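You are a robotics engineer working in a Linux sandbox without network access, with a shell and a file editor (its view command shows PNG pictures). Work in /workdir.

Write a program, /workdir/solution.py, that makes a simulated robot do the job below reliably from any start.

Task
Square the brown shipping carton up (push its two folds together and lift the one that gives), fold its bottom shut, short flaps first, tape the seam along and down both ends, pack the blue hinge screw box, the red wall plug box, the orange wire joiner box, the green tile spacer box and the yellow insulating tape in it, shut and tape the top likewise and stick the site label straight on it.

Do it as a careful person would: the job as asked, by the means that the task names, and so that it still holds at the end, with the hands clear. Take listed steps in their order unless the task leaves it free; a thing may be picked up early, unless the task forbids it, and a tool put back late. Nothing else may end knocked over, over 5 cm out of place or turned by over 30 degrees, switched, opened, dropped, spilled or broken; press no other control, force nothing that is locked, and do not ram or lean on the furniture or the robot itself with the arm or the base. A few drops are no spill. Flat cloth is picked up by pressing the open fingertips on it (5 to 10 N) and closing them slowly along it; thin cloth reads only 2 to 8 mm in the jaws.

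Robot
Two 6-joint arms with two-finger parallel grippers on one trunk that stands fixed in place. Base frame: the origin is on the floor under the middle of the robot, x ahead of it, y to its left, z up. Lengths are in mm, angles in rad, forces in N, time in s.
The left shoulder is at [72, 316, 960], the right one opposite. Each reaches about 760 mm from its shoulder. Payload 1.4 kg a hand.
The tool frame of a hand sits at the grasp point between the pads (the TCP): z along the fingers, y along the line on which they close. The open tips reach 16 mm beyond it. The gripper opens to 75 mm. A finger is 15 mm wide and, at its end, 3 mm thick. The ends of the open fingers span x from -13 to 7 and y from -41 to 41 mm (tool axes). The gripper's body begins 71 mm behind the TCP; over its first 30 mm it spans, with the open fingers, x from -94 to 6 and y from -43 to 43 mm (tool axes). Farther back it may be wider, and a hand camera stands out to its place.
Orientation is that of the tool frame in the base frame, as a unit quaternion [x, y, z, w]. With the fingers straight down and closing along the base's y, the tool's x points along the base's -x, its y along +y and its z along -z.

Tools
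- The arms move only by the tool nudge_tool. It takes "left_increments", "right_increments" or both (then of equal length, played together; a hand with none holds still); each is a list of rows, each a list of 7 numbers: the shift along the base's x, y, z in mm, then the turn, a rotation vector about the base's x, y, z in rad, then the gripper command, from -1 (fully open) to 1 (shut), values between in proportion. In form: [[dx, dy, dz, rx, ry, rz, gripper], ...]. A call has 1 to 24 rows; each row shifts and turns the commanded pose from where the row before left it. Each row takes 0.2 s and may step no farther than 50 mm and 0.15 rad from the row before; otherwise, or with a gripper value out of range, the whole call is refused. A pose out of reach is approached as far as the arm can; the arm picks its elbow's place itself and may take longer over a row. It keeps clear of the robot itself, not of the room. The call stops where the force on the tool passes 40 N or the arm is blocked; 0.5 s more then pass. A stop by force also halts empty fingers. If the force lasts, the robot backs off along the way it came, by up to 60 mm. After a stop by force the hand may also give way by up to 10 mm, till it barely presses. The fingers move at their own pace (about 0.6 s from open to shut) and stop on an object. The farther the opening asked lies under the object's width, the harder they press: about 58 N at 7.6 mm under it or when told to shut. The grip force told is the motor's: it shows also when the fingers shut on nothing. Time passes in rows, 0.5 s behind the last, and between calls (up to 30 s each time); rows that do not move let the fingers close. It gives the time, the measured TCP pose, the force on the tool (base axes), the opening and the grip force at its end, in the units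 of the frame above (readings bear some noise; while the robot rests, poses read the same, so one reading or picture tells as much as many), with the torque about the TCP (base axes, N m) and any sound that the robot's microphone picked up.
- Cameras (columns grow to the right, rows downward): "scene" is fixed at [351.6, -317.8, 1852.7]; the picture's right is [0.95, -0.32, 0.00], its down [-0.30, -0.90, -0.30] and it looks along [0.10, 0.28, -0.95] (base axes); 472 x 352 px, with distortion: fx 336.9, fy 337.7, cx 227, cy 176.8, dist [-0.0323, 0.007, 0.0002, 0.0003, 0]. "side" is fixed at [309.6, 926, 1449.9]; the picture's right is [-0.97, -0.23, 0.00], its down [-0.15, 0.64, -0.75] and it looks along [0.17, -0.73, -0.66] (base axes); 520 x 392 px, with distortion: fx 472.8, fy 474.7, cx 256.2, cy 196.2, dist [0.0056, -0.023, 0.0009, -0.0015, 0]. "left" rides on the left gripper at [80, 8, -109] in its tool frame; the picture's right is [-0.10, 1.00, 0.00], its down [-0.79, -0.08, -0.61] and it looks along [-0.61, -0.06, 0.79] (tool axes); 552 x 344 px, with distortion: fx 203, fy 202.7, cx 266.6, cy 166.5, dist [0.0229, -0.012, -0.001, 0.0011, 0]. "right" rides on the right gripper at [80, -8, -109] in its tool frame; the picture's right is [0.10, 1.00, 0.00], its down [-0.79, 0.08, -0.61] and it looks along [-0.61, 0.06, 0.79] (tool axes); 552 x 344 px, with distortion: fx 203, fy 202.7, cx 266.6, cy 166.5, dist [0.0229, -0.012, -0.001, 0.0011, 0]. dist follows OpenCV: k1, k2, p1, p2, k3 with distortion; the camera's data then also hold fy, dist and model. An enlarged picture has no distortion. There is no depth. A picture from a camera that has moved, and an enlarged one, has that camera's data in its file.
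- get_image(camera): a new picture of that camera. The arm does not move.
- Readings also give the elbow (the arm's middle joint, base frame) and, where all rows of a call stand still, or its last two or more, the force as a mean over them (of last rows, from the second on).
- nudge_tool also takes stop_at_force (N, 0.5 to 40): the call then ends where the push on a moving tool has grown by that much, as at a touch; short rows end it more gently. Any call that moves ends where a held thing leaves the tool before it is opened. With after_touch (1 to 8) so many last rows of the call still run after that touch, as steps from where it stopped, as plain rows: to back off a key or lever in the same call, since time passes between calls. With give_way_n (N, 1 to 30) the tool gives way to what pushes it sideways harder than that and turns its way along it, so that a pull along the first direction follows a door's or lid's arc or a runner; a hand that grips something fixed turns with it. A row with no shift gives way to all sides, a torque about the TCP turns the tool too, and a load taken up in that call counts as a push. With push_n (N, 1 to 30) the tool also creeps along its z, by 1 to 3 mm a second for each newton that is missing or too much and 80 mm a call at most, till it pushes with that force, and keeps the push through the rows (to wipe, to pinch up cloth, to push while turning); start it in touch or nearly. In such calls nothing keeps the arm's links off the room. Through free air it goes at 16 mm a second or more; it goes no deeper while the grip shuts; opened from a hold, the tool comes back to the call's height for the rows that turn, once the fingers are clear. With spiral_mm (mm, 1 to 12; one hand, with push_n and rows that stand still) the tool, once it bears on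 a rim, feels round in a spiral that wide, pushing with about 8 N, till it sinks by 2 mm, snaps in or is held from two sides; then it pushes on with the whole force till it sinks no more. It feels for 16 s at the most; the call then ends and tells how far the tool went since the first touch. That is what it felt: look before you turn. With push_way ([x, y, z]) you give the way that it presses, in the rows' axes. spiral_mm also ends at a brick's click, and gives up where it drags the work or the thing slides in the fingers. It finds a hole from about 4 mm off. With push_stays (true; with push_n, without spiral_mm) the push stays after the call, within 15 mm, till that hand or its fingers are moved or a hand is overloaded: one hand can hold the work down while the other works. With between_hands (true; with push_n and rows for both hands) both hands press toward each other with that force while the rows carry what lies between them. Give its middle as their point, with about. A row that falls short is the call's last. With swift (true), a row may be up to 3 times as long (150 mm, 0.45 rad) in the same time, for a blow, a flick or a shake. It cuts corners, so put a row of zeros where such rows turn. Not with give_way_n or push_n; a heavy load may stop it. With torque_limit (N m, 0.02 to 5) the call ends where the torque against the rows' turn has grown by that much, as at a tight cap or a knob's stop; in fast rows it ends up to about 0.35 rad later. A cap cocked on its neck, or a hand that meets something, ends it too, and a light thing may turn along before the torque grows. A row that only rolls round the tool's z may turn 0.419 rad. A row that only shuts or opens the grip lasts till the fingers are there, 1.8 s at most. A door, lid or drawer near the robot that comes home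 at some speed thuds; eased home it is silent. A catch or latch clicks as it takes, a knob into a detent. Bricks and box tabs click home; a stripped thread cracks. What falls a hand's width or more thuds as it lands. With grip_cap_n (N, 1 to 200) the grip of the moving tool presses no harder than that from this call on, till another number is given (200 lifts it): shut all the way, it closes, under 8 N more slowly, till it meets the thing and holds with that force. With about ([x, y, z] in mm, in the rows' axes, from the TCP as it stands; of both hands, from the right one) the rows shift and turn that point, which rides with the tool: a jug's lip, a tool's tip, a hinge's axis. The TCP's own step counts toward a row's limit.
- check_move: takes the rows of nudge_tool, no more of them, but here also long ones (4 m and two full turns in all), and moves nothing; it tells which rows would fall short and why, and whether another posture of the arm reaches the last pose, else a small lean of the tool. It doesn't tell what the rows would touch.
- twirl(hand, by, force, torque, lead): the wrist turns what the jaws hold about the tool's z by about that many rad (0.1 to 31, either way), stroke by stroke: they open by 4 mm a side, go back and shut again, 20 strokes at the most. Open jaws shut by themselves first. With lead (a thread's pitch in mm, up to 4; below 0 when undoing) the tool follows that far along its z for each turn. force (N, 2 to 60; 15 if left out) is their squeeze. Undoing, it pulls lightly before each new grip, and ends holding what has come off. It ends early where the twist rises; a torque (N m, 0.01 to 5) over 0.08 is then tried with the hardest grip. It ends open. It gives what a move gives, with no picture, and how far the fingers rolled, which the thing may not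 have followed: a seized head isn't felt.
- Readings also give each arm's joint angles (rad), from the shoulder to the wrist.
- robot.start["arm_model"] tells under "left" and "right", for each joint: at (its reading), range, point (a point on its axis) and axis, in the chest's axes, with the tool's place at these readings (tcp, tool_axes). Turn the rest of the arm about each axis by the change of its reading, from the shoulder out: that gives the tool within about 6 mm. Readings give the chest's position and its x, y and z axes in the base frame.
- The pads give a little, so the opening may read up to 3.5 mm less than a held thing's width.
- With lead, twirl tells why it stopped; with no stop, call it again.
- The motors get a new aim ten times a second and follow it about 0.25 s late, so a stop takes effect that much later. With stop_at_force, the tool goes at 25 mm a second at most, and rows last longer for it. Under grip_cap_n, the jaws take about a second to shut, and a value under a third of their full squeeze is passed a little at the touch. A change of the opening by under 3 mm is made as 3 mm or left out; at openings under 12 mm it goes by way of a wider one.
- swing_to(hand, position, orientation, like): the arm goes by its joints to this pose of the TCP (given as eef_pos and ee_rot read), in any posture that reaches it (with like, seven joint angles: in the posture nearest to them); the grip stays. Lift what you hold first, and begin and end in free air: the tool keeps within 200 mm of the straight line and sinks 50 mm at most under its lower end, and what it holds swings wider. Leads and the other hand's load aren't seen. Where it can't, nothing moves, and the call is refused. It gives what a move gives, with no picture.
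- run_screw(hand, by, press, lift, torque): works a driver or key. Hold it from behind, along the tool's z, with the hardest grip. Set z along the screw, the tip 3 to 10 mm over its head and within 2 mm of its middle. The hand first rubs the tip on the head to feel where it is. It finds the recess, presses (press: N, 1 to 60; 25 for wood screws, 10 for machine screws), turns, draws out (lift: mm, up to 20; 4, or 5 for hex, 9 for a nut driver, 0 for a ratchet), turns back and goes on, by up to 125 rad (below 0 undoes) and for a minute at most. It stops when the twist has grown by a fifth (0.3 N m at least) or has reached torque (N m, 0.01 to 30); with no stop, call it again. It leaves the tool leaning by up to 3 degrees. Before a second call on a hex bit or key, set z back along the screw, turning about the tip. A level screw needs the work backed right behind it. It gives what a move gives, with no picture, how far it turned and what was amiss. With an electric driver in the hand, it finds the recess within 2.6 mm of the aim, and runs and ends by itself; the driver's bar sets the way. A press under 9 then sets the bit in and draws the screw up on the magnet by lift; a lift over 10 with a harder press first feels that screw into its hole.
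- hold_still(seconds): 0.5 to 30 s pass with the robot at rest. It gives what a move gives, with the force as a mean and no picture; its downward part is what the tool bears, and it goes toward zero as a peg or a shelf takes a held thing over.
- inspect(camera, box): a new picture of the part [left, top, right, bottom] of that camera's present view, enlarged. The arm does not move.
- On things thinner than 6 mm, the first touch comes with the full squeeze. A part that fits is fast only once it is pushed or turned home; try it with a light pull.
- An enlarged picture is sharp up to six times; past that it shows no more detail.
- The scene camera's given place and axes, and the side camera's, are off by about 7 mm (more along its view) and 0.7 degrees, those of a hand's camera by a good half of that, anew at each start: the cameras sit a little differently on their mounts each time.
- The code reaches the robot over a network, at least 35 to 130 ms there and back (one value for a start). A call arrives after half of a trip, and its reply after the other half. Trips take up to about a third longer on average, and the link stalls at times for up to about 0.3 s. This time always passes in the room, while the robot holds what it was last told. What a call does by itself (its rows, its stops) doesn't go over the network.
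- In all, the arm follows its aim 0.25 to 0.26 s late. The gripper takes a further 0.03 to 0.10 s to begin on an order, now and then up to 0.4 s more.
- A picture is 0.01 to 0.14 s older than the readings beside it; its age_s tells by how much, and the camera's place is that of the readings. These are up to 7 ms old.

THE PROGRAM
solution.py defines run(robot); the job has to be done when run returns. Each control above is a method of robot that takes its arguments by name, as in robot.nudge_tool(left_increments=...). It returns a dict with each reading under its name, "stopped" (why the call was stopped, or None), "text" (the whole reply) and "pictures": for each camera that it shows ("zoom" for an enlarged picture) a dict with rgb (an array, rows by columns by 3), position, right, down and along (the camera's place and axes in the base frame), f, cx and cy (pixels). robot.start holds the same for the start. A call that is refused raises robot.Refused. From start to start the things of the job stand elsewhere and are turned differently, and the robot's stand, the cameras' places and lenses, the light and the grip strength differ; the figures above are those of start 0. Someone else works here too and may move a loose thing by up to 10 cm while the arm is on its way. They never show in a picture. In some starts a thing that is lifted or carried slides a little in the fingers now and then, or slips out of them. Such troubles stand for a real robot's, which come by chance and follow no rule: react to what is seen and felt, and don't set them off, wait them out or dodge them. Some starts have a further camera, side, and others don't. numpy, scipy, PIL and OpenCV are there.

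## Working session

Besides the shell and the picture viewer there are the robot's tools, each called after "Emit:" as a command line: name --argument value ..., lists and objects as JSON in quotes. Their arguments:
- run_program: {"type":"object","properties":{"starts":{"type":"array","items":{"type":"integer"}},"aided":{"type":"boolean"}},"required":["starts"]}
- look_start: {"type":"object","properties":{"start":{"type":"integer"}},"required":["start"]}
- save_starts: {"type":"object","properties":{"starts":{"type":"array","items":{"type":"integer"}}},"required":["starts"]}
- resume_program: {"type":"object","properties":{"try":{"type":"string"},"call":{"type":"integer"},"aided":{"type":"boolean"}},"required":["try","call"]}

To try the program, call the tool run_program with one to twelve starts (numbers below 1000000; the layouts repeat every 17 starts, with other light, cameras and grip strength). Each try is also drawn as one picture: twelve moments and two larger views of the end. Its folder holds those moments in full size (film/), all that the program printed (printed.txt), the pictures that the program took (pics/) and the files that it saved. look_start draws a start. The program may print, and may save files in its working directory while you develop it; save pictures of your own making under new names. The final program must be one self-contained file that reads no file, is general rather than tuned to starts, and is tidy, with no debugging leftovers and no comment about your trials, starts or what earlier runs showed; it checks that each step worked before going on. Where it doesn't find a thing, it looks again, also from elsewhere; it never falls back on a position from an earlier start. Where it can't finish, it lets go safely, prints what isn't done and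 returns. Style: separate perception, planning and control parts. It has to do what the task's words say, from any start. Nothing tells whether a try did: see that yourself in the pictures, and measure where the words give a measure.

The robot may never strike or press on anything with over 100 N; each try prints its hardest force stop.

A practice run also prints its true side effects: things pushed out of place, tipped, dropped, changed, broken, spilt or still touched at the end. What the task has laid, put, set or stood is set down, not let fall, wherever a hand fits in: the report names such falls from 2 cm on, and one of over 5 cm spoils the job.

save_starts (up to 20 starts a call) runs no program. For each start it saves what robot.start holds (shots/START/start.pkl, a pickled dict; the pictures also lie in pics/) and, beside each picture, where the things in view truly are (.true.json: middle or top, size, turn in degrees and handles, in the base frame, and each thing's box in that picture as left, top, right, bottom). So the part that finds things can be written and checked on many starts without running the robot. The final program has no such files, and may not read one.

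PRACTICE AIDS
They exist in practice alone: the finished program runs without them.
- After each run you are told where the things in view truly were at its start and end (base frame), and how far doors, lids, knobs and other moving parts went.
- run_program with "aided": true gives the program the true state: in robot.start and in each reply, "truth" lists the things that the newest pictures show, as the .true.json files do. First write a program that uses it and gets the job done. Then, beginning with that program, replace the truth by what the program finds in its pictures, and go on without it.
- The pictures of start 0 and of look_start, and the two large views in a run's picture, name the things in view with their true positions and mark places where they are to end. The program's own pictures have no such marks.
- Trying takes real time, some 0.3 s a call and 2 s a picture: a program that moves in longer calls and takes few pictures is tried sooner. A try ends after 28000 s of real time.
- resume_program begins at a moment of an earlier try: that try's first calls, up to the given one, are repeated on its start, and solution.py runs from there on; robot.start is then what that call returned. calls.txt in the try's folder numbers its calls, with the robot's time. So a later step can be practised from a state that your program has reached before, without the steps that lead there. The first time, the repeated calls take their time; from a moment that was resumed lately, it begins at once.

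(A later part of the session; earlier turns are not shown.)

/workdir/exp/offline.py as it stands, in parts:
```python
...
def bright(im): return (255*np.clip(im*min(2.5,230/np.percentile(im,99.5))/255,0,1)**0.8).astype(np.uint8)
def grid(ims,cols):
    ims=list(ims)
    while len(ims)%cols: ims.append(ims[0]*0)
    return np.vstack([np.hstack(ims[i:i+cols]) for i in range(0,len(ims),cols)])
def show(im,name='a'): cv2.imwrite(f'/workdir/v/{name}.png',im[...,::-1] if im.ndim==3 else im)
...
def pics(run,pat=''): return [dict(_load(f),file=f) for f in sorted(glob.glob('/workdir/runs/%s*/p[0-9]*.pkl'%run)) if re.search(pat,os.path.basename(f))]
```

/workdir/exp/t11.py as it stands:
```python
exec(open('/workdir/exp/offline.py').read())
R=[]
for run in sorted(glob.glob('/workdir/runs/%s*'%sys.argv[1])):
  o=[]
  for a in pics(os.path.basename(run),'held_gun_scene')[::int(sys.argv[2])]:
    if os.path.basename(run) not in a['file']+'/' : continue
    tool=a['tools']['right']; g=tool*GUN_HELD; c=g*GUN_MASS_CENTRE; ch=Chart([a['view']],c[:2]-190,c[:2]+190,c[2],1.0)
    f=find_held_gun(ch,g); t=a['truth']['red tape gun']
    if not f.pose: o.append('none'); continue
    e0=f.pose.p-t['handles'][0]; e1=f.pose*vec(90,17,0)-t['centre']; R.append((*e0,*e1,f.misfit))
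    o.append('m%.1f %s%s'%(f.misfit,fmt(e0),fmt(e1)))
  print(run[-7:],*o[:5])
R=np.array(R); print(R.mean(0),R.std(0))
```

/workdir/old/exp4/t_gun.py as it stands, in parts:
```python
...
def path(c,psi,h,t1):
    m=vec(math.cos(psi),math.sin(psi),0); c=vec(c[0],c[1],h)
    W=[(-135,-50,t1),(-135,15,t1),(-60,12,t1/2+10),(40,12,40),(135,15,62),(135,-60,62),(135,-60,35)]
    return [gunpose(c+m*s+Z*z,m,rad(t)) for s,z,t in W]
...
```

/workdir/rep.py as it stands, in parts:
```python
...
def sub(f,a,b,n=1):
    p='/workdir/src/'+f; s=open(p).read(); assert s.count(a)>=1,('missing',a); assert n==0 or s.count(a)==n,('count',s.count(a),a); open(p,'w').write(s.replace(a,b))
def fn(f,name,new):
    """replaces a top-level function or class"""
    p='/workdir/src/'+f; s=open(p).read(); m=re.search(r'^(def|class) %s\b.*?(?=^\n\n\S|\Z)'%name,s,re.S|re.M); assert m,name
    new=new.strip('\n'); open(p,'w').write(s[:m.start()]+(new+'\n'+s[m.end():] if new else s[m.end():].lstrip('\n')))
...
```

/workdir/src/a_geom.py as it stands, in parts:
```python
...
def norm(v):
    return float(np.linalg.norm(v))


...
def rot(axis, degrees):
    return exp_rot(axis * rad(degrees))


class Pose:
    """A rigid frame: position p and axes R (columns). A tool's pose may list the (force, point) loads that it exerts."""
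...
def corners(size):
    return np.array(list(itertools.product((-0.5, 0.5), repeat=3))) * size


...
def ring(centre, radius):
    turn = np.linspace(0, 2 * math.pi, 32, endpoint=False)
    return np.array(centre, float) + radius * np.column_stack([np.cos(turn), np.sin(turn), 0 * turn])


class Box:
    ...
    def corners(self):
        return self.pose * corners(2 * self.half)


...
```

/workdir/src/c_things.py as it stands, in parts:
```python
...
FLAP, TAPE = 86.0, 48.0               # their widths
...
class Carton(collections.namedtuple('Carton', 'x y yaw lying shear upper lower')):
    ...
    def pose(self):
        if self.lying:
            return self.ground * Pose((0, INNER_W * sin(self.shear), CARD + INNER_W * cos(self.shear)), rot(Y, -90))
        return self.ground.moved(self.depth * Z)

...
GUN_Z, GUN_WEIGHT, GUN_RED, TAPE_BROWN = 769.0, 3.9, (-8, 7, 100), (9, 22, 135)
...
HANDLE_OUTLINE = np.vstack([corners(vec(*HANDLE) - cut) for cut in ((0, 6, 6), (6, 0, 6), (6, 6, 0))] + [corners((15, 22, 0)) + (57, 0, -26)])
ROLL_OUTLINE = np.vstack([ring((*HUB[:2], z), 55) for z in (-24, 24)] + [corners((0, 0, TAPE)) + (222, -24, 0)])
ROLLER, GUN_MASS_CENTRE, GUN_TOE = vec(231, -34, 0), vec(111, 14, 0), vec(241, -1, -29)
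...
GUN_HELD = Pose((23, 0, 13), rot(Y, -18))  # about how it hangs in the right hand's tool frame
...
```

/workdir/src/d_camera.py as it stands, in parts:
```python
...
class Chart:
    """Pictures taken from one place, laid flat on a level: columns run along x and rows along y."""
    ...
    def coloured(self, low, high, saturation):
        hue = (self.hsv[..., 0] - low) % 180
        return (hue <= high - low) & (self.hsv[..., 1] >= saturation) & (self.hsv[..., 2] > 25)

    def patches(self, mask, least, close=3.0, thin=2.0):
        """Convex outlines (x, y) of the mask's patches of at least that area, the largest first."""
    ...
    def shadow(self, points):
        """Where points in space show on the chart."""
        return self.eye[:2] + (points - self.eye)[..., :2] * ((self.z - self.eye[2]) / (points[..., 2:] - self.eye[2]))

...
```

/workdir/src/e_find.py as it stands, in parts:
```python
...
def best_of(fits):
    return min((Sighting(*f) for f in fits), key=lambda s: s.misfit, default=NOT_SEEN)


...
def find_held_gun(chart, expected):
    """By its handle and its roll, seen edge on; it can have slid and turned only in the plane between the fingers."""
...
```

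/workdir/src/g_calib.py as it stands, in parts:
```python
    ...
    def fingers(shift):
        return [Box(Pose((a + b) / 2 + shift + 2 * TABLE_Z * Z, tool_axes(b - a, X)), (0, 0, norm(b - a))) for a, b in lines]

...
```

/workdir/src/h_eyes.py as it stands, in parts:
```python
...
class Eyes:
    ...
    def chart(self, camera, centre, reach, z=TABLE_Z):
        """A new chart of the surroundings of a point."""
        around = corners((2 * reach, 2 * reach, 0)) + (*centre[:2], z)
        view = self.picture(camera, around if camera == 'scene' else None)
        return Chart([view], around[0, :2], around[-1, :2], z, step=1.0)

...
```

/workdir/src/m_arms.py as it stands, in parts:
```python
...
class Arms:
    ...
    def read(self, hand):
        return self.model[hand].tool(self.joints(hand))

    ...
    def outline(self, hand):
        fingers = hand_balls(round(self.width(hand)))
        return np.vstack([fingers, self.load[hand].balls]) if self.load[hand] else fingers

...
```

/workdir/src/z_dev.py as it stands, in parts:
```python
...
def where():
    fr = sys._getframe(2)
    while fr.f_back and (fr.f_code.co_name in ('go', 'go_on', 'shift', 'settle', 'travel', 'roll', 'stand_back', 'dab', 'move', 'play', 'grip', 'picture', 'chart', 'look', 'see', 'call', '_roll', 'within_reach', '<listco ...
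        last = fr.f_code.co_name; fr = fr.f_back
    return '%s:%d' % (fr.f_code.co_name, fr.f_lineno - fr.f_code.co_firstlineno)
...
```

```bash
cd /workdir; cat src/e_find.py; cat src/c_things.py
```

```text
# ======================================================================================
# PERCEPTION: things on the table, by their coloured outlines
# ======================================================================================
Sighting = collections.namedtuple('Sighting', 'pose misfit')
NOT_SEEN = Sighting(None, math.inf)
WELL_SEEN = 3.0  # misfit in mm up to which a sighting is trusted


def best_of(fits):
    return min((Sighting(*f) for f in fits), key=lambda s: s.misfit, default=NOT_SEEN)


def long_way(patch):
    _, (a, b), angle = cv2.minAreaRect(patch)
    return angle if a > b else angle + 90


def find_goods(chart, goods):
    """Tries the full colour and a paler one, for faces that glare."""
    (length, width, height), (low, high, saturation) = goods.size, goods.colour
    shape = np.vstack([ring((0, 0, s * height / 2), length / 2) for s in (-1, 1)]) if goods.round else corners(goods.size)
    patches = [p for share in (1, 0.75) for p in chart.patches(chart.coloured(low, high, share * saturation), 0.3 * length * width)[:5]]
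    return best_of(chart.fit([(shape, p)], Pose((TABLE_Z + height / 2) * Z), long_way(p) + (vec(0) if goods.round else vec(0, -35, 35, 90)))
                   for p in patches if cv2.contourArea(p) < 4.5 * length * width)


def shows_goods(view, carton, goods):
    """Whether a thing's colour shows inside the open carton."""
    chart = Chart([view], carton.pose.p[:2] - 130, carton.pose.p[:2] + 130, TABLE_Z + 45)
    patches = chart.patches(chart.coloured(*goods.colour), 0.15 * goods.size[0] * goods.size[1])
    return any(carton.covers(np.append(patch.mean(0), 0)) for patch in patches)


def find_gun(chart):
    """By its red handle and its red hub, which may glare."""
    low, high, saturation = GUN_RED
    fits = []
    for share in (1, 0.7, 0.4):
        for handle, hub in itertools.permutations(chart.patches(chart.coloured(low, high, share * saturation), 1500, close=1.5)[:6], 2):
            way = np.subtract(cv2.minAreaRect(hub)[0], cv2.minAreaRect(handle)[0])
            if 0.7 < norm(way) / norm(HUB[:2]) < 1.6:
                pairs = [(corners(HANDLE), handle), (ring(HUB, HUB_RADIUS), hub)]
                fits.append(chart.fit(pairs, Pose(GUN_Z * Z), [deg(math.atan2(way[1], way[0])) - 11]))
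    return best_of(fits)


def find_held_gun(chart, expected):
    """By its handle and its roll, seen edge on; it can have slid and turned only in the plane between the fingers."""
    edge_on = Pose(R=rot(X, -90))
    handles, rolls = chart.patches(chart.coloured(*GUN_RED), 1800, close=1.5), chart.patches(chart.coloured(*TAPE_BROWN), 3500, close=7)
    pose, misfit = best_of(chart.fit([(edge_on.inv() * HANDLE_OUTLINE, handle), (edge_on.inv() * ROLL_OUTLINE, roll)], expected * edge_on, [0])
                           for handle in handles[:3] for roll in rolls[:3])
    return Sighting(pose and pose * edge_on.inv(), misfit)


def find_label(chart):
    """The white label, on a chart at its own height; its fixed end is the one with the dark feeder behind it."""
    blue, area = cv2.GaussianBlur(chart.rgb[..., 2], (0, 0), 0.8), LABEL[0] * LABEL[1]
    patches = [p for level in range(70, 250, 15) for p in chart.patches(blue > level, 0.6 * area, close=4, thin=7)]
    patches = sorted(patches, key=lambda p: abs(cv2.contourArea(p) - area))[:8]
    found = best_of(chart.fit([(corners(vec(*LABEL) - (3, 3, 0)), p)], Pose(chart.z * Z), [long_way(p)]) for p in patches)
    if found.pose is None:
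        return found
    beside = np.array([[x, y, 0] for x in (48, 56, 64) for y in (-48, 48)] + [[70, y, 0] for y in (-25, 0, 25)])
    ways = [found.pose, found.pose * Pose(R=rot(Z, 180))]
    pixels = [(((way * beside)[:, :2] - chart.low) / chart.step).astype(int).clip(0, np.array(blue.shape[::-1]) - 1) for way in ways]
    return Sighting(ways[int(np.argmin([chart.hsv[p[:, 1], p[:, 0], 2].mean() for p in pixels]))], found.misfit)


def find_board(chart):
    """The middle of the white instruction board's foot, x pointing behind it."""
    blue = chart.rgb[..., 2]
    table, fits = np.median(blue[chart.coloured(8, 35, 30)]), []
    for level in (1.2, 1.35, 1.5, 1.7):
        for patch in chart.patches((blue > level * table) & (chart.points[..., 0] > 480), 25000, close=6, thin=16):
            outline = cv2.approxPolyDP(patch, 5, True)[:, 0].astype(float)
            sides = [(a, b) for a, b in zip(outline, np.roll(outline, 1, 0)) if abs(b[1] - a[1]) > 200]
            for a, b in sorted(sides, key=lambda s: s[0][0] + s[1][0])[:1]:
                yaw = wrap(deg(math.atan2(a[0] - b[0], b[1] - a[1])), 180)
                fits.append((level_pose(*(a + b) / 2, TABLE_Z, yaw), abs(norm(b - a) - 405) / 15))
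    return best_of(fits)


def tape_cells(K, hand):
    """Middles of the 20 mm lengths of tape that a hand's half of the carton needs: along the seam, and down the end."""
    s = SIDE[hand]
    return K * np.array([(0, s * y, TOP) for y in range(10, 120, 20)]), K * np.array([(0, s * END, TOP - z) for z in (12, 30, 48)])


def shows_tape(view, K, cells):
    """Whether every cell differs in hue or gloss from the bare card to either side of it."""
    along = unit(cells[1] - cells[0])

    def colours(across):
        points = cells[:, None] + np.array([x * K.R[:, 0] + t * along for x in across for t in (-3, 0, 3)])
        return np.median(np.log(view.sample(points)[0] + 5.0), 1)

    red, green, blue = (colours((-15, -12, -9, 9, 12, 15)) - (colours((34, 37, 40)) + colours((-34, -37, -40))) / 2).T
    return bool(np.all(np.abs(red - green) + 0.5 * np.abs(green - blue) + 0.25 * np.abs(green) > 0.06))


# ======================================================================================
# MODELS: the things of the job
# ======================================================================================
TABLE_Z = 740.0
TABLE = Box(Pose((600, 0, TABLE_Z - 50)), (900, 2000, 100))

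CARD = 3.5                            # thickness of the carton's board
INNER_L, INNER_W = 120.0, 85.0        # from the carton's middle to the inside of its walls
LONG_HINGE, SHORT_HINGE = 51.0, 47.0  # from the carton's middle to the flap creases
FLAP, TAPE = 86.0, 48.0               # their widths
HALF_L, HALF_W = INNER_L + CARD / 2, INNER_W + CARD / 2
TOP, END, FLANK = LONG_HINGE + CARD / 2, INNER_L + CARD, INNER_W + CARD
NEAR, FAR, LEFT, RIGHT = range(4)     # the walls and their flaps
INWARD = (X, -X, -Y, Y)
UP, FOLDED = (0, 0, 0, 0), (90, 90, 90, 90)
FLAT = -88.0                          # shear of the carton that is not yet squared up


class Carton(collections.namedtuple('Carton', 'x y yaw lying shear upper lower')):
    """The carton, resting at x, y. Its frame has x across the seam, y along it and z toward the upper flaps.

    The upper flaps are those that are worked on. Lying, the carton rests on its near wall and has them
    toward the robot. Shear is the slant of the short walls.
    """

    def but(self, **changes):
        return self._replace(**changes)

    def with_flaps(self, angles):
        return self.but(upper=tuple(angles.get(flap, angle) for flap, angle in enumerate(self.upper)))

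    @property
    def depth(self):
        """From the middle down to the lower end."""
        return TOP if self.lower == FOLDED else LONG_HINGE + FLAP - 1

    @property
    def ground(self):
        return level_pose(self.x, self.y, TABLE_Z, self.yaw)

    @property
    def pose(self):
        if self.lying:
            return self.ground * Pose((0, INNER_W * sin(self.shear), CARD + INNER_W * cos(self.shear)), rot(Y, -90))
        return self.ground.moved(self.depth * Z)

    def covers(self, point):
        """Whether a point is in the standing carton, or straight over or under it."""
        return bool(np.all(np.abs(self.ground.inv() * point)[:2] < (FLANK, END)))

    def boxes(self):
        pose, across, boxes = self.pose, rot(Z, self.shear) @ X, []
        walls = ((-INNER_W * across, -X, INNER_L, LONG_HINGE), (INNER_W * across, X, INNER_L, LONG_HINGE),
                 (INNER_L * Y, np.cross(Z, across), INNER_W, SHORT_HINGE), (-INNER_L * Y, np.cross(across, Z), INNER_W, SHORT_HINGE))
        for (middle, out, span, hinge), upper, lower in zip(walls, self.upper, self.lower):
            wall = pose * Pose(middle + out * CARD / 2, np.column_stack([out, np.cross(Z, out), Z]))
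            boxes.append(Box(wall, (CARD, 2 * (span + CARD * cos(self.shear)), 2 * hinge)))
            for up, angle in ((1, upper), (-1, lower)):
                boxes.append(Box(wall * Pose(up * hinge * Z, rot(Y, -up * angle)) * Pose(up * FLAP / 2 * Z), (CARD, 2 * span - 5, FLAP)))
        return boxes

    def tape(self):
        """Thin boxes for the tape that keeps a shut end shut."""
        parts = [((0, 0, TOP), (TAPE, 2 * END, 2))] + [((0, s * END, TOP - 30), (TAPE, 2, 60)) for s in (-1, 1)]
        shut = [up for up, flaps in ((1, self.upper), (-1, self.lower)) if flaps == FOLDED]
        return [Box(self.pose * Pose(vec(1, 1, up) * middle), size) for up in shut for middle, size in parts]


Goods = collections.namedtuple('Goods', 'name size colour round')  # a colour is (hue from, hue to, least saturation)
GOODS = (Goods('blue hinge screw box', (90, 52, 38), (105, 125, 100), False),
         Goods('red wall plug box', (95, 55, 40), (-10, 4, 100), False),
         Goods('orange wire joiner box', (75, 48, 36), (5, 16, 135), False),
         Goods('green tile spacer box', (85, 54, 34), (50, 95, 60), False),
         Goods('yellow insulating tape', (56, 56, 19), (18, 36, 135), True))

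# The tape gun's frame sits in the middle of its handle: x toward the roller, z along the roll's axis.
GUN_Z, GUN_WEIGHT, GUN_RED, TAPE_BROWN = 769.0, 3.9, (-8, 7, 100), (9, 22, 135)
HANDLE, HUB, HUB_RADIUS = (130, 22, 24), vec(123, 25.5, 26), 36.0
HANDLE_OUTLINE = np.vstack([corners(vec(*HANDLE) - cut) for cut in ((0, 6, 6), (6, 0, 6), (6, 6, 0))] + [corners((15, 22, 0)) + (57, 0, -26)])
ROLL_OUTLINE = np.vstack([ring((*HUB[:2], z), 55) for z in (-24, 24)] + [corners((0, 0, TAPE)) + (222, -24, 0)])
ROLLER, GUN_MASS_CENTRE, GUN_TOE = vec(231, -34, 0), vec(111, 14, 0), vec(241, -1, -29)
GUN_BALLS = np.vstack([beads((-60, 0, 0), (60, 0, 0), 13, 12), beads(ROLLER - 20 * Z, ROLLER + 20 * Z, 12, 10),
                       beads((211, -26, -27), (66, 0, -27), 6, 12)] +
                      [np.column_stack([ring((*HUB[:2], z), 43)[::2], np.full(16, 14)]) for z in (-14, 14)])
GUN_HELD = Pose((23, 0, 13), rot(Y, -18))  # about how it hangs in the right hand's tool frame

# The label's frame has x along it, away from the free end that overhangs the feeder.
LABEL, LABEL_Z = (114, 76, 0.2), 815.0


class Room:
    """Where the things were last seen; packed goods in the carton's frame. What is in a hand or not yet found is left out."""

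    def __init__(self):
        self.carton = self.gun = self.feeder = self.board = None
        self.goods, self.packed = {}, {}

    def boxes(self, without=()):
        boxes = [Box(pose, goods.size) for goods, pose in self.goods.items() if goods not in without]
        if self.carton and 'carton' not in without:
            boxes += self.carton.boxes() + [Box(self.carton.pose * pose, goods.size) for goods, pose in self.packed.items()]
        if self.gun and 'gun' not in without:
            boxes += [Box(self.gun, HANDLE), Box(self.gun * Pose((152, -14, 0)), (182, 66, 58))]
            boxes += [Box(self.gun * level_pose(*HUB[:2], 0, yaw), (110, 44, 58)) for yaw in (0, 45, 90, 135)]
        if self.feeder and 'feeder' not in without:
            boxes.append(Box(self.feeder * Pose((28, 0, -39)), (120, 118, 75)))
        if self.board:
            boxes.append(Box(self.board * Pose(R=rot(Y, 30)) * Pose((10, 0, 150)), (20, 440, 300)))
        return boxes
```

```bash
cd /workdir; cat src/d_camera.py; cat exp/t10.py; cat exp/offline.py; ls runs | tail -12
```

```text
# ======================================================================================
# PERCEPTION: pictures
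# ======================================================================================
class View:
    """A picture with the pinhole camera that took it."""

    def __init__(self, picture, pose=None):
        self.rgb = np.ascontiguousarray(picture['rgb'])
        axes = np.column_stack([picture['right'], picture['down'], picture['along']])
        self.pose = pose or Pose(picture['position'], Rotation.from_matrix(axes).as_matrix())
        self.K = np.array([[picture['f'], 0, picture['cx']], [0, picture.get('fy', picture['f']), picture['cy']], [0, 0, 1.]])
        self.dist = np.array(picture.get('dist', np.zeros(5)), float)
        self.size = np.array(self.rgb.shape[1::-1])

    def seen_from(self, pose):
        view = copy.copy(self)
        view.pose = pose
        return view

    def project(self, points):
        c = self.pose.inv() * points
        depth = np.maximum(c[..., 2], 1e-3)
        x, y = np.clip(c[..., 0] / depth, -9, 9), np.clip(c[..., 1] / depth, -9, 9)
        k1, k2, p1, p2 = self.dist[:4]
        r2 = np.minimum(x * x + y * y, 2.8)
        g = 1 + k1 * r2 + k2 * r2 * r2
        u = x * g + 2 * p1 * x * y + p2 * (r2 + 2 * x * x)
        v = y * g + p1 * (r2 + 2 * y * y) + 2 * p2 * x * y
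        return np.stack([self.K[0, 0] * u + self.K[0, 2], self.K[1, 1] * v + self.K[1, 2]], -1)

    def normalised(self, pixels):
        return cv2.undistortPoints(pixels.reshape(-1, 1, 2), self.K, self.dist).reshape(pixels.shape)

    def inside(self, pixels, margin=0):
        return np.all((pixels >= margin) & (pixels <= self.size - 1 - margin), -1)

    def sample(self, points):
        """Colours at a 2-D array of points in space, and which of the points the picture shows."""
        pixels = self.project(points).astype(np.float32)
        seen = self.inside(pixels, 1) & ((points - self.pose.p) @ self.pose.R[:, 2] > 20)
        return cv2.remap(self.rgb, pixels[..., 0], pixels[..., 1], cv2.INTER_LINEAR), seen

    def window(self, points):
        """The box of pixels, shaped like the picture, that holds the points."""
        pixels = self.project(points)
        low, high = pixels.min(0), pixels.max(0)
        half = np.clip(((high - low) / self.size).max(), 1 / 6, 1) * self.size / 2
        middle = np.clip((low + high) / 2, half, self.size - half)
        return [int(round(v)) for v in (*(middle - half), *(middle + half))]


def disc(radius):
    return cv2.getStructuringElement(cv2.MORPH_ELLIPSE, (2 * round(radius) + 1,) * 2)


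DIRECTIONS = ring((0, 0, 0), 1)[:, :2]


class Chart:
    """Pictures taken from one place, laid flat on a level: columns run along x and rows along y."""

    def __init__(self, views, low, high, z, step=1.25):
        self.eye, self.low, self.z, self.step = views[0].pose.p, np.array(low, float), z, step
        x, y = np.meshgrid(np.arange(low[0], high[0], step), np.arange(low[1], high[1], step))
        self.points = np.dstack([x, y, np.full_like(x, z)])
        self.paint(views)

    def paint(self, views):
        self.rgb = np.zeros(self.points.shape, np.uint8)
        for view in views:
            colours, seen = view.sample(self.points)
            self.rgb[seen] = colours[seen]
        self.hsv = cv2.cvtColor(cv2.GaussianBlur(self.rgb, (0, 0), 0.8), cv2.COLOR_RGB2HSV).astype(np.int16)

    def coloured(self, low, high, saturation):
        hue = (self.hsv[..., 0] - low) % 180
        return (hue <= high - low) & (self.hsv[..., 1] >= saturation) & (self.hsv[..., 2] > 25)

    def patches(self, mask, least, close=3.0, thin=2.0):
        """Convex outlines (x, y) of the mask's patches of at least that area, the largest first."""
        mask = cv2.morphologyEx(mask.astype(np.uint8), cv2.MORPH_CLOSE, disc(close / self.step))
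        cv2.drawContours(mask, cv2.findContours(mask, cv2.RETR_EXTERNAL, cv2.CHAIN_APPROX_SIMPLE)[0], -1, 1, cv2.FILLED)
        mask = cv2.morphologyEx(mask, cv2.MORPH_OPEN, disc(thin / self.step))
        hulls = [cv2.convexHull(c) for c in cv2.findContours(mask, cv2.RETR_EXTERNAL, cv2.CHAIN_APPROX_SIMPLE)[0]]
        hulls = [(self.low + self.step * h[:, 0]).astype(np.float32) for h in hulls]
        return sorted((h for h in hulls if cv2.contourArea(h) >= least), key=cv2.contourArea, reverse=True)

    def shadow(self, points):
        """Where points in space show on the chart."""
        return self.eye[:2] + (points - self.eye)[..., :2] * ((self.z - self.eye[2]) / (points[..., 2:] - self.eye[2]))

    def fit(self, pairs, plane, yaws):
        """The pose, slid and turned in a plane, that lays each shape's outline on its patch, and the misfit in mm."""
        reach = [(patch @ DIRECTIONS.T).max(0) for _, patch in pairs]

        def place(x):
            return plane * level_pose(x[0], x[1], 0, x[2])

        def misfit(x):
            gaps = np.concatenate([(self.shadow(place(x) * shape) @ DIRECTIONS.T).max(0) - r for (shape, _), r in zip(pairs, reach)])
            return gaps - np.clip(np.median(gaps), -1.5, 1.5)

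        x, y, _ = plane.inv() * (*pairs[0][1].mean(0), self.z)
        best = min((least_squares(misfit, [x, y, yaw], loss='cauchy') for yaw in yaws), key=lambda r: r.cost)
        return place(best.x), float(np.sqrt(np.mean(best.fun ** 2)))
exec(open('/workdir/exp/offline.py').read())
ims=[]
for run in ('072_start3','072_start5','072_start10'):
    a=pics(run,'tape_.*_scene')[1]; g=a['tools']['right']*Pose((30,0,22),rot(Y,-18))
    c=g*vec(90,0,0); ch=Chart([a['view']],c[:2]-(100,190),c[:2]+(100,190),g.p[2],0.5)
    im=bright(ch.rgb).copy()
    for col,rgb in ((GUN_RED,(255,255,0)),((9,22,140),(0,255,0))):
        m=ch.coloured(*col)
        for cn in cv2.findContours(m.astype(np.uint8),cv2.RETR_EXTERNAL,cv2.CHAIN_APPROX_SIMPLE)[0]: cv2.drawContours(im,[cn],-1,rgb,1)
    ims.append(np.ascontiguousarray(im.transpose(1,0,2)[::-1,::-1]))
    s=ch.hsv[...,1]; ims.append(np.ascontiguousarray(np.dstack([s]*3).astype(np.uint8).transpose(1,0,2)[::-1,::-1]))
show(grid(ims,2))
import glob,pickle,json,sys,os
for f in sorted(glob.glob('/workdir/src/[a-y]_*.py')): exec(compile(open(f).read(),f,'exec'))
np.set_printoptions(precision=1,suppress=True,linewidth=200)
def start(s): return pickle.load(open(f'/workdir/shots/{s}/start.pkl','rb'))
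def truth(s):
    T={}
    for f in glob.glob(f'/workdir/shots/{s}/pics/*.true.json'):
        for t in json.load(open(f))['things']: T[t['name'].replace('brown shipping ','')]=t
    return T
def rundir(n): return glob.glob('/workdir/runs/%03d_*'%n)[0]
def bright(im): return (255*np.clip(im*min(2.5,230/np.percentile(im,99.5))/255,0,1)**0.8).astype(np.uint8)
def grid(ims,cols):
    ims=list(ims)
    while len(ims)%cols: ims.append(ims[0]*0)
    return np.vstack([np.hstack(ims[i:i+cols]) for i in range(0,len(ims),cols)])
def show(im,name='a'): cv2.imwrite(f'/workdir/v/{name}.png',im[...,::-1] if im.ndim==3 else im)
def snaps(n,pat=''):
    return [pickle.load(open(f,'rb')) for f in sorted(glob.glob(rundir(n)+'/s[0-9]*%s*.pkl'%pat))]
def rpose(rd,h): return Pose(rd[h+'_eef_pos'],Rotation.from_quat(rd[h+'_ee_rot']).as_matrix())
def draw_balls(im,v,B,k=1,col=(0,255,0)):
    uv=v.project(B[:,:3]); d=(v.pose.inv()*B[:,:3])[:,2]
    for (a,b),dd,r in zip(uv,d,B[:,3]):
        if dd>10: cv2.circle(im,(int((a+.5)*k),int((b+.5)*k)),max(1,int(k*r*v.K[0,0]/dd)),col,1)

def snaps2(n,s,pat=''):
    return [pickle.load(open(f,'rb')) for f in sorted(glob.glob('/workdir/runs/%03d_start%d/s[0-9]*%s*.pkl'%(n,s,pat)))]
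def draw_boxes(v,boxes,hidden=None,k=2,col=(0,255,0),im=None):
    if im is None: im=cv2.resize(bright(v.rgb),None,fx=k,fy=k,interpolation=cv2.INTER_CUBIC)
    P=box_edges(boxes,14); ok=in_sight(v.pose.p,P[:,2],boxes,hidden)
    for u in (v.project(P[ok,2])+.5)*k-.5: cv2.circle(im,(int(u[0]*8),int(u[1]*8)),8,col,-1,cv2.LINE_AA,3)
    return im
_src=open('/workdir/src/z_dev.py').read()
exec(_src[_src.index('def _load'):_src.index('def _key')]); exec(_src[_src.index('def fmt'):_src.index('def where')]); exec(_src[_src.index('def true_carton'):_src.index('class Spy')])
def pics(run,pat=''): return [dict(_load(f),file=f) for f in sorted(glob.glob('/workdir/runs/%s*/p[0-9]*.pkl'%run)) if re.search(pat,os.path.basename(f))]
074_start3
074_start5
074_start6
074_start8
074_start9
075_start12
075_start13
075_start15
075_start16
075_start3
075_start5
075_start8
```

```bash
cd /workdir; export OMP_NUM_THREADS=1; cat > exp/t12.py <<'E'
exec(open('/workdir/exp/offline.py').read())
ims=[]
for run in sorted(glob.glob('/workdir/runs/075*'))[:6]:
    A=[a for a in pics(os.path.basename(run),'held_gun_scene') if os.path.basename(run)+'/' in a['file']]
    if not A: continue
    a=A[0]
    tool=a['tools']['right']; g=tool*GUN_HELD; c=g*GUN_MASS_CENTRE; ch=Chart([a['view']],c[:2]-(90,190),c[:2]+(90,190),c[2],0.5)
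    f=find_held_gun(Chart([a['view']],c[:2]-190,c[:2]+190,c[2],1.0),g); t=a['truth']['red tape gun']
    im=bright(ch.rgb).copy()
    for col,rgb,kw in ((GUN_RED,(255,255,0),dict(least=1800,close=1.5)),(TAPE_BROWN,(0,255,0),dict(least=3500,close=7))):
        for p in ch.patches(ch.coloured(*col),**kw)[:2]: cv2.polylines(im,[((p-ch.low)/ch.step).astype(np.int32)],True,rgb,1)
    # true pose: same orientation as fit, origin from truth
    if f.pose:
        P=Pose(t['handles'][0],f.pose.R)
        for S,rgb in ((HANDLE_OUTLINE,(0,255,255)),(ROLL_OUTLINE,(255,0,255))):
            h=cv2.convexHull(((ch.shadow(P*S)-ch.low)/ch.step).astype(np.float32)); cv2.polylines(im,[h.astype(np.int32)],True,rgb,1)
    ims.append(np.ascontiguousarray(im.transpose(1,0,2)[::-1,::-1]))
show(grid(ims,2))
E
python3 exp/t12.py
```

```text
Traceback (most recent call last):
  File "/workdir/exp/t12.py", line 18, in <module>
    show(grid(ims,2))
         ~~~~^^^^^^^
  File "<string>", line 15, in grid
ValueError: all the input array dimensions except for the concatenation axis must match exactly, but along dimension 0, the array at index 0 has size 361 and the array at index 1 has size 360
```

View /workdir/v/a.png

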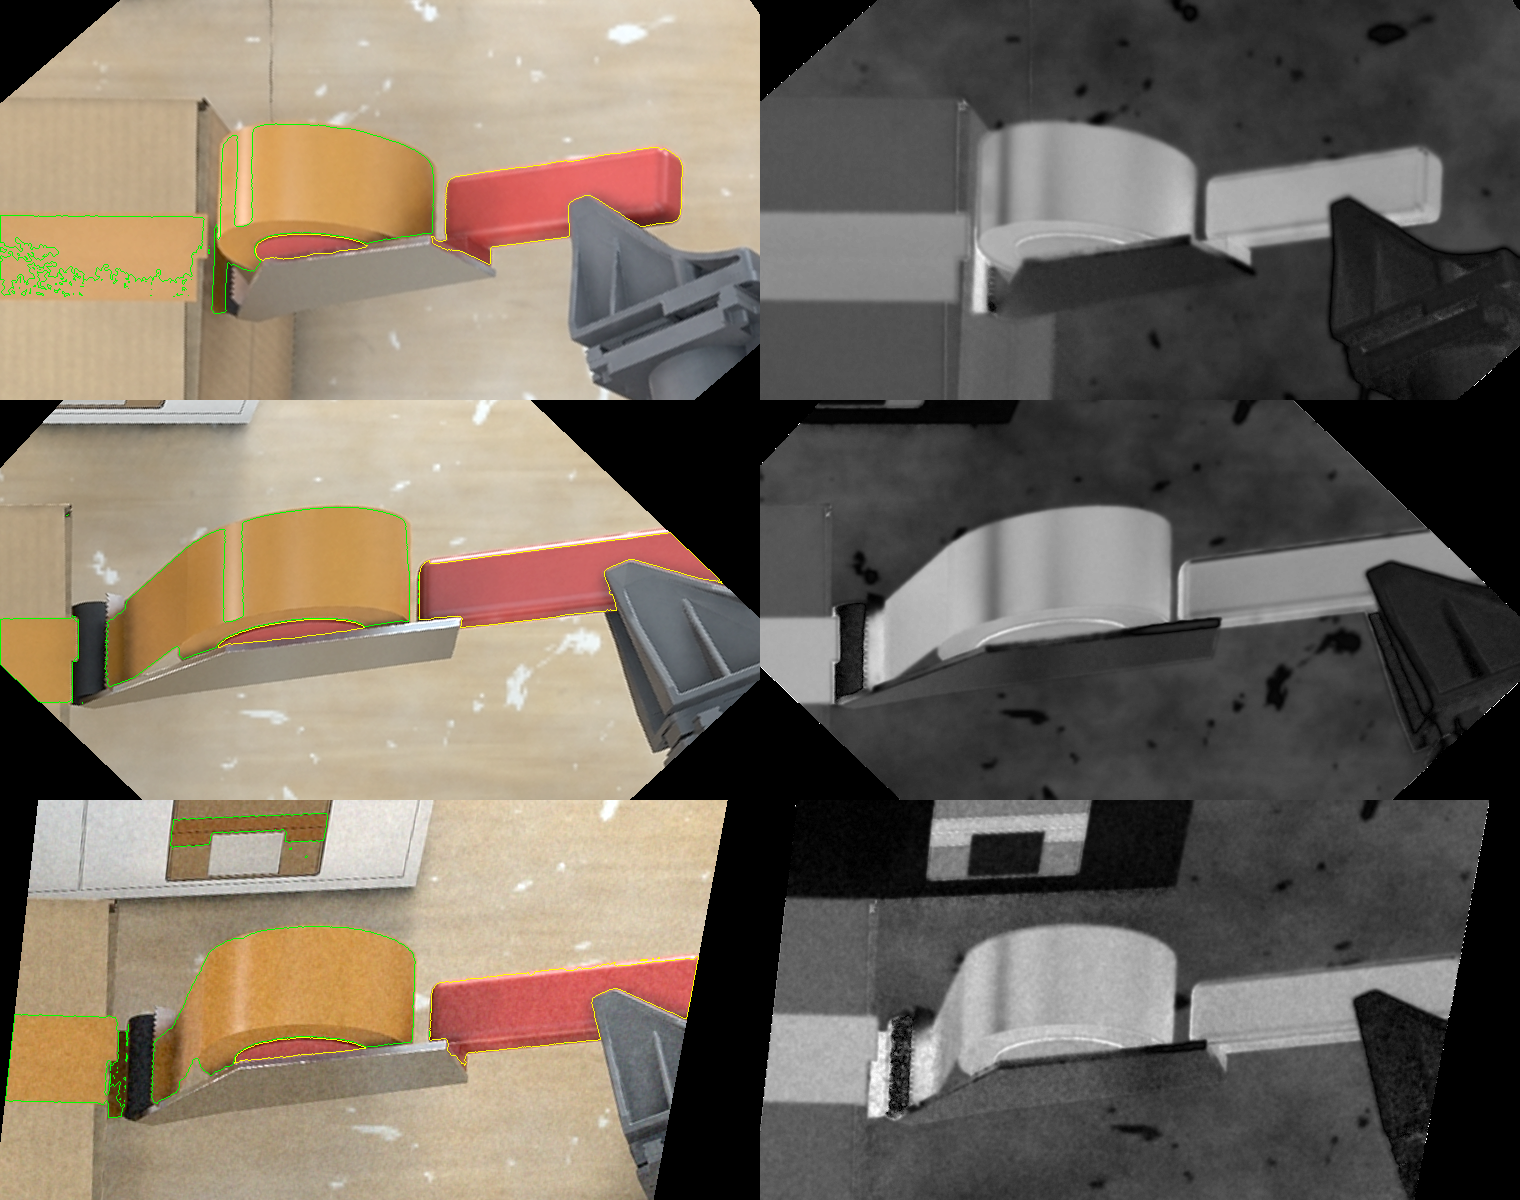

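```bash
cd /workdir; export OMP_NUM_THREADS=1; sed -i 's/c=g\*GUN_MASS_CENTRE; ch/c=np.round(g*GUN_MASS_CENTRE); ch/' exp/t12.py; python3 exp/t12.py
```

```text
(no output)
```

View /workdir/v/a.png

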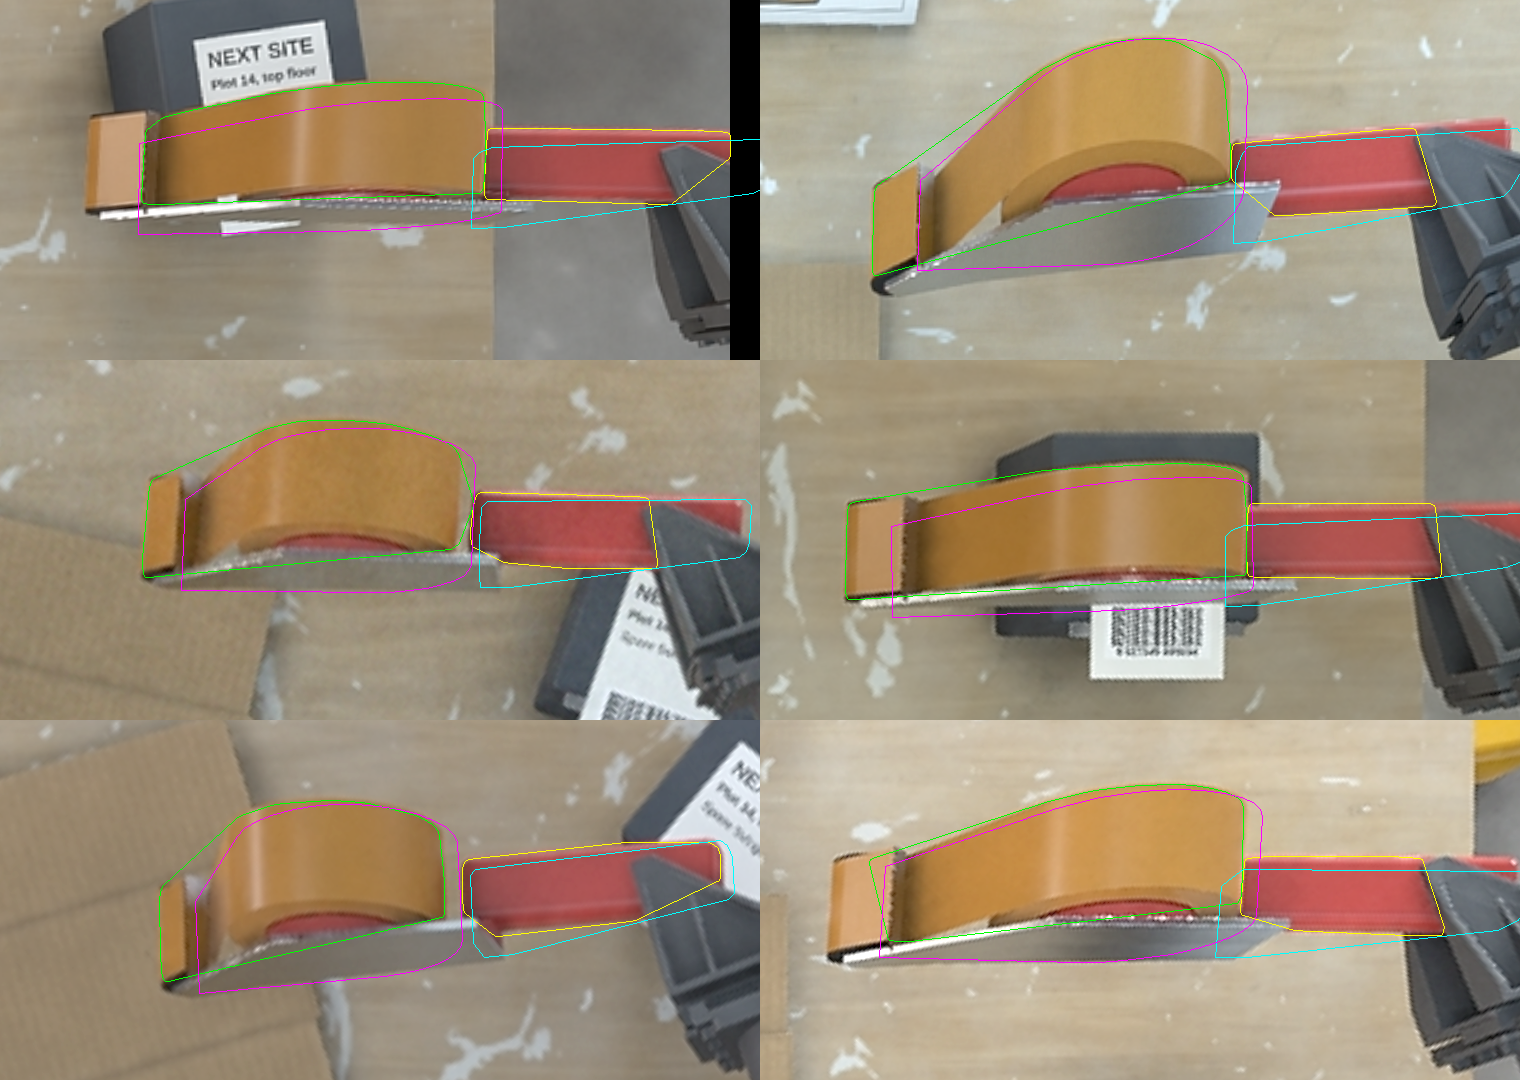

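```bash
cd /workdir; export OMP_NUM_THREADS=1; cat src/a_geom.py | sed -n 1,161p; cat rep.py
```

```text
"""Makes up a shipping carton, packs it, tapes it shut and labels it, with two arms.

The file has four parts: models (geometry, robot, things), perception, planning and control.
Lengths are in mm and forces in N. Joint angles are in rad, all other angles in degrees.
"""
import collections
import copy
import functools
import itertools
import math
import re

import cv2
import numpy as np
from scipy.optimize import least_squares
from scipy.spatial.distance import cdist
from scipy.spatial.transform import Rotation


class Trouble(Exception):
    """Something did not go as planned."""


def require(condition, complaint):
    if not condition:
        raise Trouble(complaint)


# ======================================================================================
# MODELS: geometry
# ======================================================================================
X, Y, Z = np.eye(3)
rad, deg = math.radians, math.degrees


def vec(*v):
    return np.array(v, float)


def norm(v):
    return float(np.linalg.norm(v))


def unit(v):
    return np.asarray(v, float) / max(norm(v), 1e-12)


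def sin(degrees):
    return math.sin(rad(degrees))


def cos(degrees):
    return math.cos(rad(degrees))


def wrap(angle, period=360.0):
    return (angle + period / 2) % period - period / 2


def exp_rot(rotation_vector):
    return cv2.Rodrigues(np.array(rotation_vector, float))[0]


def log_rot(R):
    return Rotation.from_matrix(R).as_rotvec()


def rot(axis, degrees):
    return exp_rot(axis * rad(degrees))


class Pose:
    """A rigid frame: position p and axes R (columns). A tool's pose may list the (force, point) loads that it exerts."""

    def __init__(self, p=(0, 0, 0), R=None, loads=()):
        self.p, self.R, self.loads = np.array(p, float), np.eye(3) if R is None else np.array(R, float), loads

    def __mul__(self, other):
        if isinstance(other, Pose):
            return Pose(self.p + self.R @ other.p, self.R @ other.R)
        return np.asarray(other, float) @ self.R.T + self.p

    def inv(self):
        return Pose(-self.R.T @ self.p, self.R.T)

    def moved(self, shift):
        return Pose(self.p + shift, self.R)

    def backed(self, distance):
        return self.moved(-distance * self.R[:, 2])

    def turned(self, R, about):
        return Pose(about + R @ (self.p - about), R @ self.R)

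    def pushing(self, force, point):
        return Pose(self.p, self.R, self.loads + ((np.array(force, float), point),))

    def touch_first(self):
        """This pose without its loads and then with them, so that the tool lands on the spot before it presses."""
        return [Pose(self.p, self.R), self]

    def blend(self, other, t):
        return Pose(self.p + t * (other.p - self.p), exp_rot(t * log_rot(other.R @ self.R.T)) @ self.R)

    def angle_to(self, other):
        return deg(norm(log_rot(other.R @ self.R.T)))

    @property
    def yaw(self):
        return deg(math.atan2(self.R[1, 0], self.R[0, 0]))


def level_pose(x, y, z, yaw):
    return Pose((x, y, z), rot(Z, yaw))


def tool_axes(along, camera_side):
    """Tool axes with the fingers pointing `along` and the hand camera toward `camera_side`."""
    z = unit(along)
    x = unit(camera_side - z * np.dot(camera_side, z))
    return np.column_stack([x, np.cross(z, x), z])


def heading(pitch, azimuth=0.0, roll=0.0):
    """Tool axes with the fingers pitched down and swung to the left; unrolled, the camera is under the hand."""
    return rot(Z, azimuth) @ rot(Y, 90 + pitch) @ rot(Z, roll)


def corners(size):
    return np.array(list(itertools.product((-0.5, 0.5), repeat=3))) * size


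def lattice(length, width):
    """Points all over a level rectangle."""
    return np.array([(x, y, 0) for x in np.linspace(-length / 2, length / 2, 9) for y in np.linspace(-width / 2, width / 2, 9)])


def ring(centre, radius):
    turn = np.linspace(0, 2 * math.pi, 32, endpoint=False)
    return np.array(centre, float) + radius * np.column_stack([np.cos(turn), np.sin(turn), 0 * turn])


class Box:
    """A box of the given size round a pose."""

    def __init__(self, pose, size):
        self.pose, self.half = pose, np.array(size, float) / 2

    def corners(self):
        return self.pose * corners(2 * self.half)


def beads(a, b, radius, gap):
    """Balls (x, y, z, radius) along a line."""
    a, b = np.asarray(a, float), np.asarray(b, float)
    t = np.linspace(0, 1, max(2, math.ceil(norm(b - a) / gap) + 1))[:, None]
    return np.column_stack([a + t * (b - a), np.full(len(t), float(radius))])


def placed(balls, pose):
    return np.column_stack([pose * balls[:, :3], balls[:, 3]])
"""helpers for editing the sources"""
import re
def sub(f,a,b,n=1):
    p='/workdir/src/'+f; s=open(p).read(); assert s.count(a)>=1,('missing',a); assert n==0 or s.count(a)==n,('count',s.count(a),a); open(p,'w').write(s.replace(a,b))
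def fn(f,name,new):
    """replaces a top-level function or class"""
    p='/workdir/src/'+f; s=open(p).read(); m=re.search(r'^(def|class) %s\b.*?(?=^\n\n\S|\Z)'%name,s,re.S|re.M); assert m,name
    new=new.strip('\n'); open(p,'w').write(s[:m.start()]+(new+'\n'+s[m.end():] if new else s[m.end():].lstrip('\n')))
def meth(f,name,new):
    p='/workdir/src/'+f; s=open(p).read(); ms=list(re.finditer(r'^    def %s\(.*?(?=^\n    def |^\n    @|^\n\n\S|\Z)'%name,s,re.S|re.M)); assert len(ms)==1,name; m=ms[0]
    new=new.strip('\n'); open(p,'w').write(s[:m.start()]+(new+'\n'+s[m.end():] if new else s[m.end()+1:]))
```

```bash
cd /workdir; export OMP_NUM_THREADS=1; python3 - <<'E'
from rep import *
sub('a_geom.py','from scipy.spatial.distance','from scipy.spatial import ConvexHull\nfrom scipy.spatial.distance')
sub('d_camera.py','''DIRECTIONS = ring''','''def along_outline(outline, count=80):
    """Points spread evenly round a closed outline."""
    loop = np.vstack([outline, outline[:1]])
    way = np.append(0, np.cumsum(np.linalg.norm(np.diff(loop, axis=0), axis=1)))
    return np.column_stack([np.interp(np.linspace(0, way[-1], count, endpoint=False), way, column) for column in loop.T])


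def beyond_hull(points, shape):
    """How far each point lies outside a flat shape's convex hull; below zero inside it."""
    sides = ConvexHull(shape).equations
    return (points @ sides[:, :2].T + sides[:, 2]).max(1)


DIRECTIONS = ring''')
fn('e_find.py','find_held_gun','''
def find_held_gun(chart, expected):
    """By its handle and its roll, seen edge on and partly hidden; it can have slid and turned only in the plane between the fingers."""
    def place(x):
        return expected * Pose((x[0], 0, x[1]), rot(Y, x[2]))

    def misfit(x, outlines, scale):
        gaps = np.concatenate([beyond_hull(o, chart.shadow(place(x) * shape)) for o, shape in zip(outlines, (HANDLE_OUTLINE, ROLL_OUTLINE))])
        return np.where(gaps > 0, gaps, scale * np.tanh(gaps / scale))

    handles, rolls = chart.patches(chart.coloured(*GUN_RED), 1800, close=1.5), chart.patches(chart.coloured(*TAPE_BROWN), 3500, close=7)
    fits = []
    for patches in itertools.product(handles[:3], rolls[:3]):
        x, outlines = np.zeros(3), [along_outline(patch) for patch in patches]
        for scale in (6, 3, 1.5):
            x = least_squares(misfit, x, loss='soft_l1', f_scale=scale, args=(outlines, scale)).x
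        if np.abs(x).max() < 30:
            fits.append((place(x), np.abs(misfit(x, outlines, 4)).mean()))
    return best_of(fits)
''')
sub('c_things.py','[corners((0, 0, TAPE)) + (222, -24, 0)]','[ring(ROLLER + (0, 0, z), 13) for z in (-24, 24)]')
s=open('src/c_things.py').read()
l=[x for x in s.split('\n') if x.startswith('ROLLER, GUN_MASS')][0]
s=s.replace(l+'\n','').replace('HANDLE_OUTLINE = ',l+'\nHANDLE_OUTLINE = ')
open('src/c_things.py','w').write(s)
E
python3 exp/t11.py 075 2
sed -i 's/P=Pose(t\[.handles.\]\[0\],f.pose.R)/P=f.pose/' exp/t12.py; python3 exp/t12.py
```

```text
start12 m2.2 (6 8 -0)(3 4 1) m2.3 (7 7 -1)(5 4 1) m2.1 (5 8 1)(3 4 1) m2.2 (7 6 -1)(5 3 -0) m2.2 (6 9 1)(3 5 1)
start13 m2.1 (2 8 1)(1 5 -0) m2.1 (2 7 1)(0 4 0) m2.1 (2 8 -0)(1 4 -1) m2.1 (2 7 1)(0 4 0) m2.1 (2 8 1)(1 4 1)
start15 m1.9 (3 4 -3)(2 -0 -1) m1.9 (2 8 -3)(0 4 -2) m1.9 (2 8 -4)(2 4 -2) m1.9 (2 3 -3)(2 -0 -2) m1.9 (2 4 -3)(1 1 -2)
start16 m2.1 (6 -1 3)(6 -5 3) m2.2 (5 4 -0)(5 0 1) m2.0 (5 4 1)(6 1 2) m2.0 (5 -1 1)(6 -5 1) m2.0 (5 4 2)(6 1 3)
_start3 m2.0 (3 7 -0)(1 4 -0)
_start5 m2.4 (5 8 0)(3 5 1) m2.2 (6 9 -1)(4 5 1) m2.5 (5 1 1)(4 -3 2) m2.1 (5 8 -0)(3 5 1) m2.4 (5 9 0)(3 5 1)
_start8 m2.3 (1 4 0)(1 1 3) m2.0 (1 4 0)(0 1 3) m2.2 (1 5 -0)(-0 1 3) m2.2 (1 9 -1)(-1 5 3) m2.2 (1 4 1)(0 1 3)
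[ 3.7  5.8 -0.1  2.4  2.3  0.8  2.1] [2.  2.8 1.6 2.1 2.8 1.7 0.2]
```

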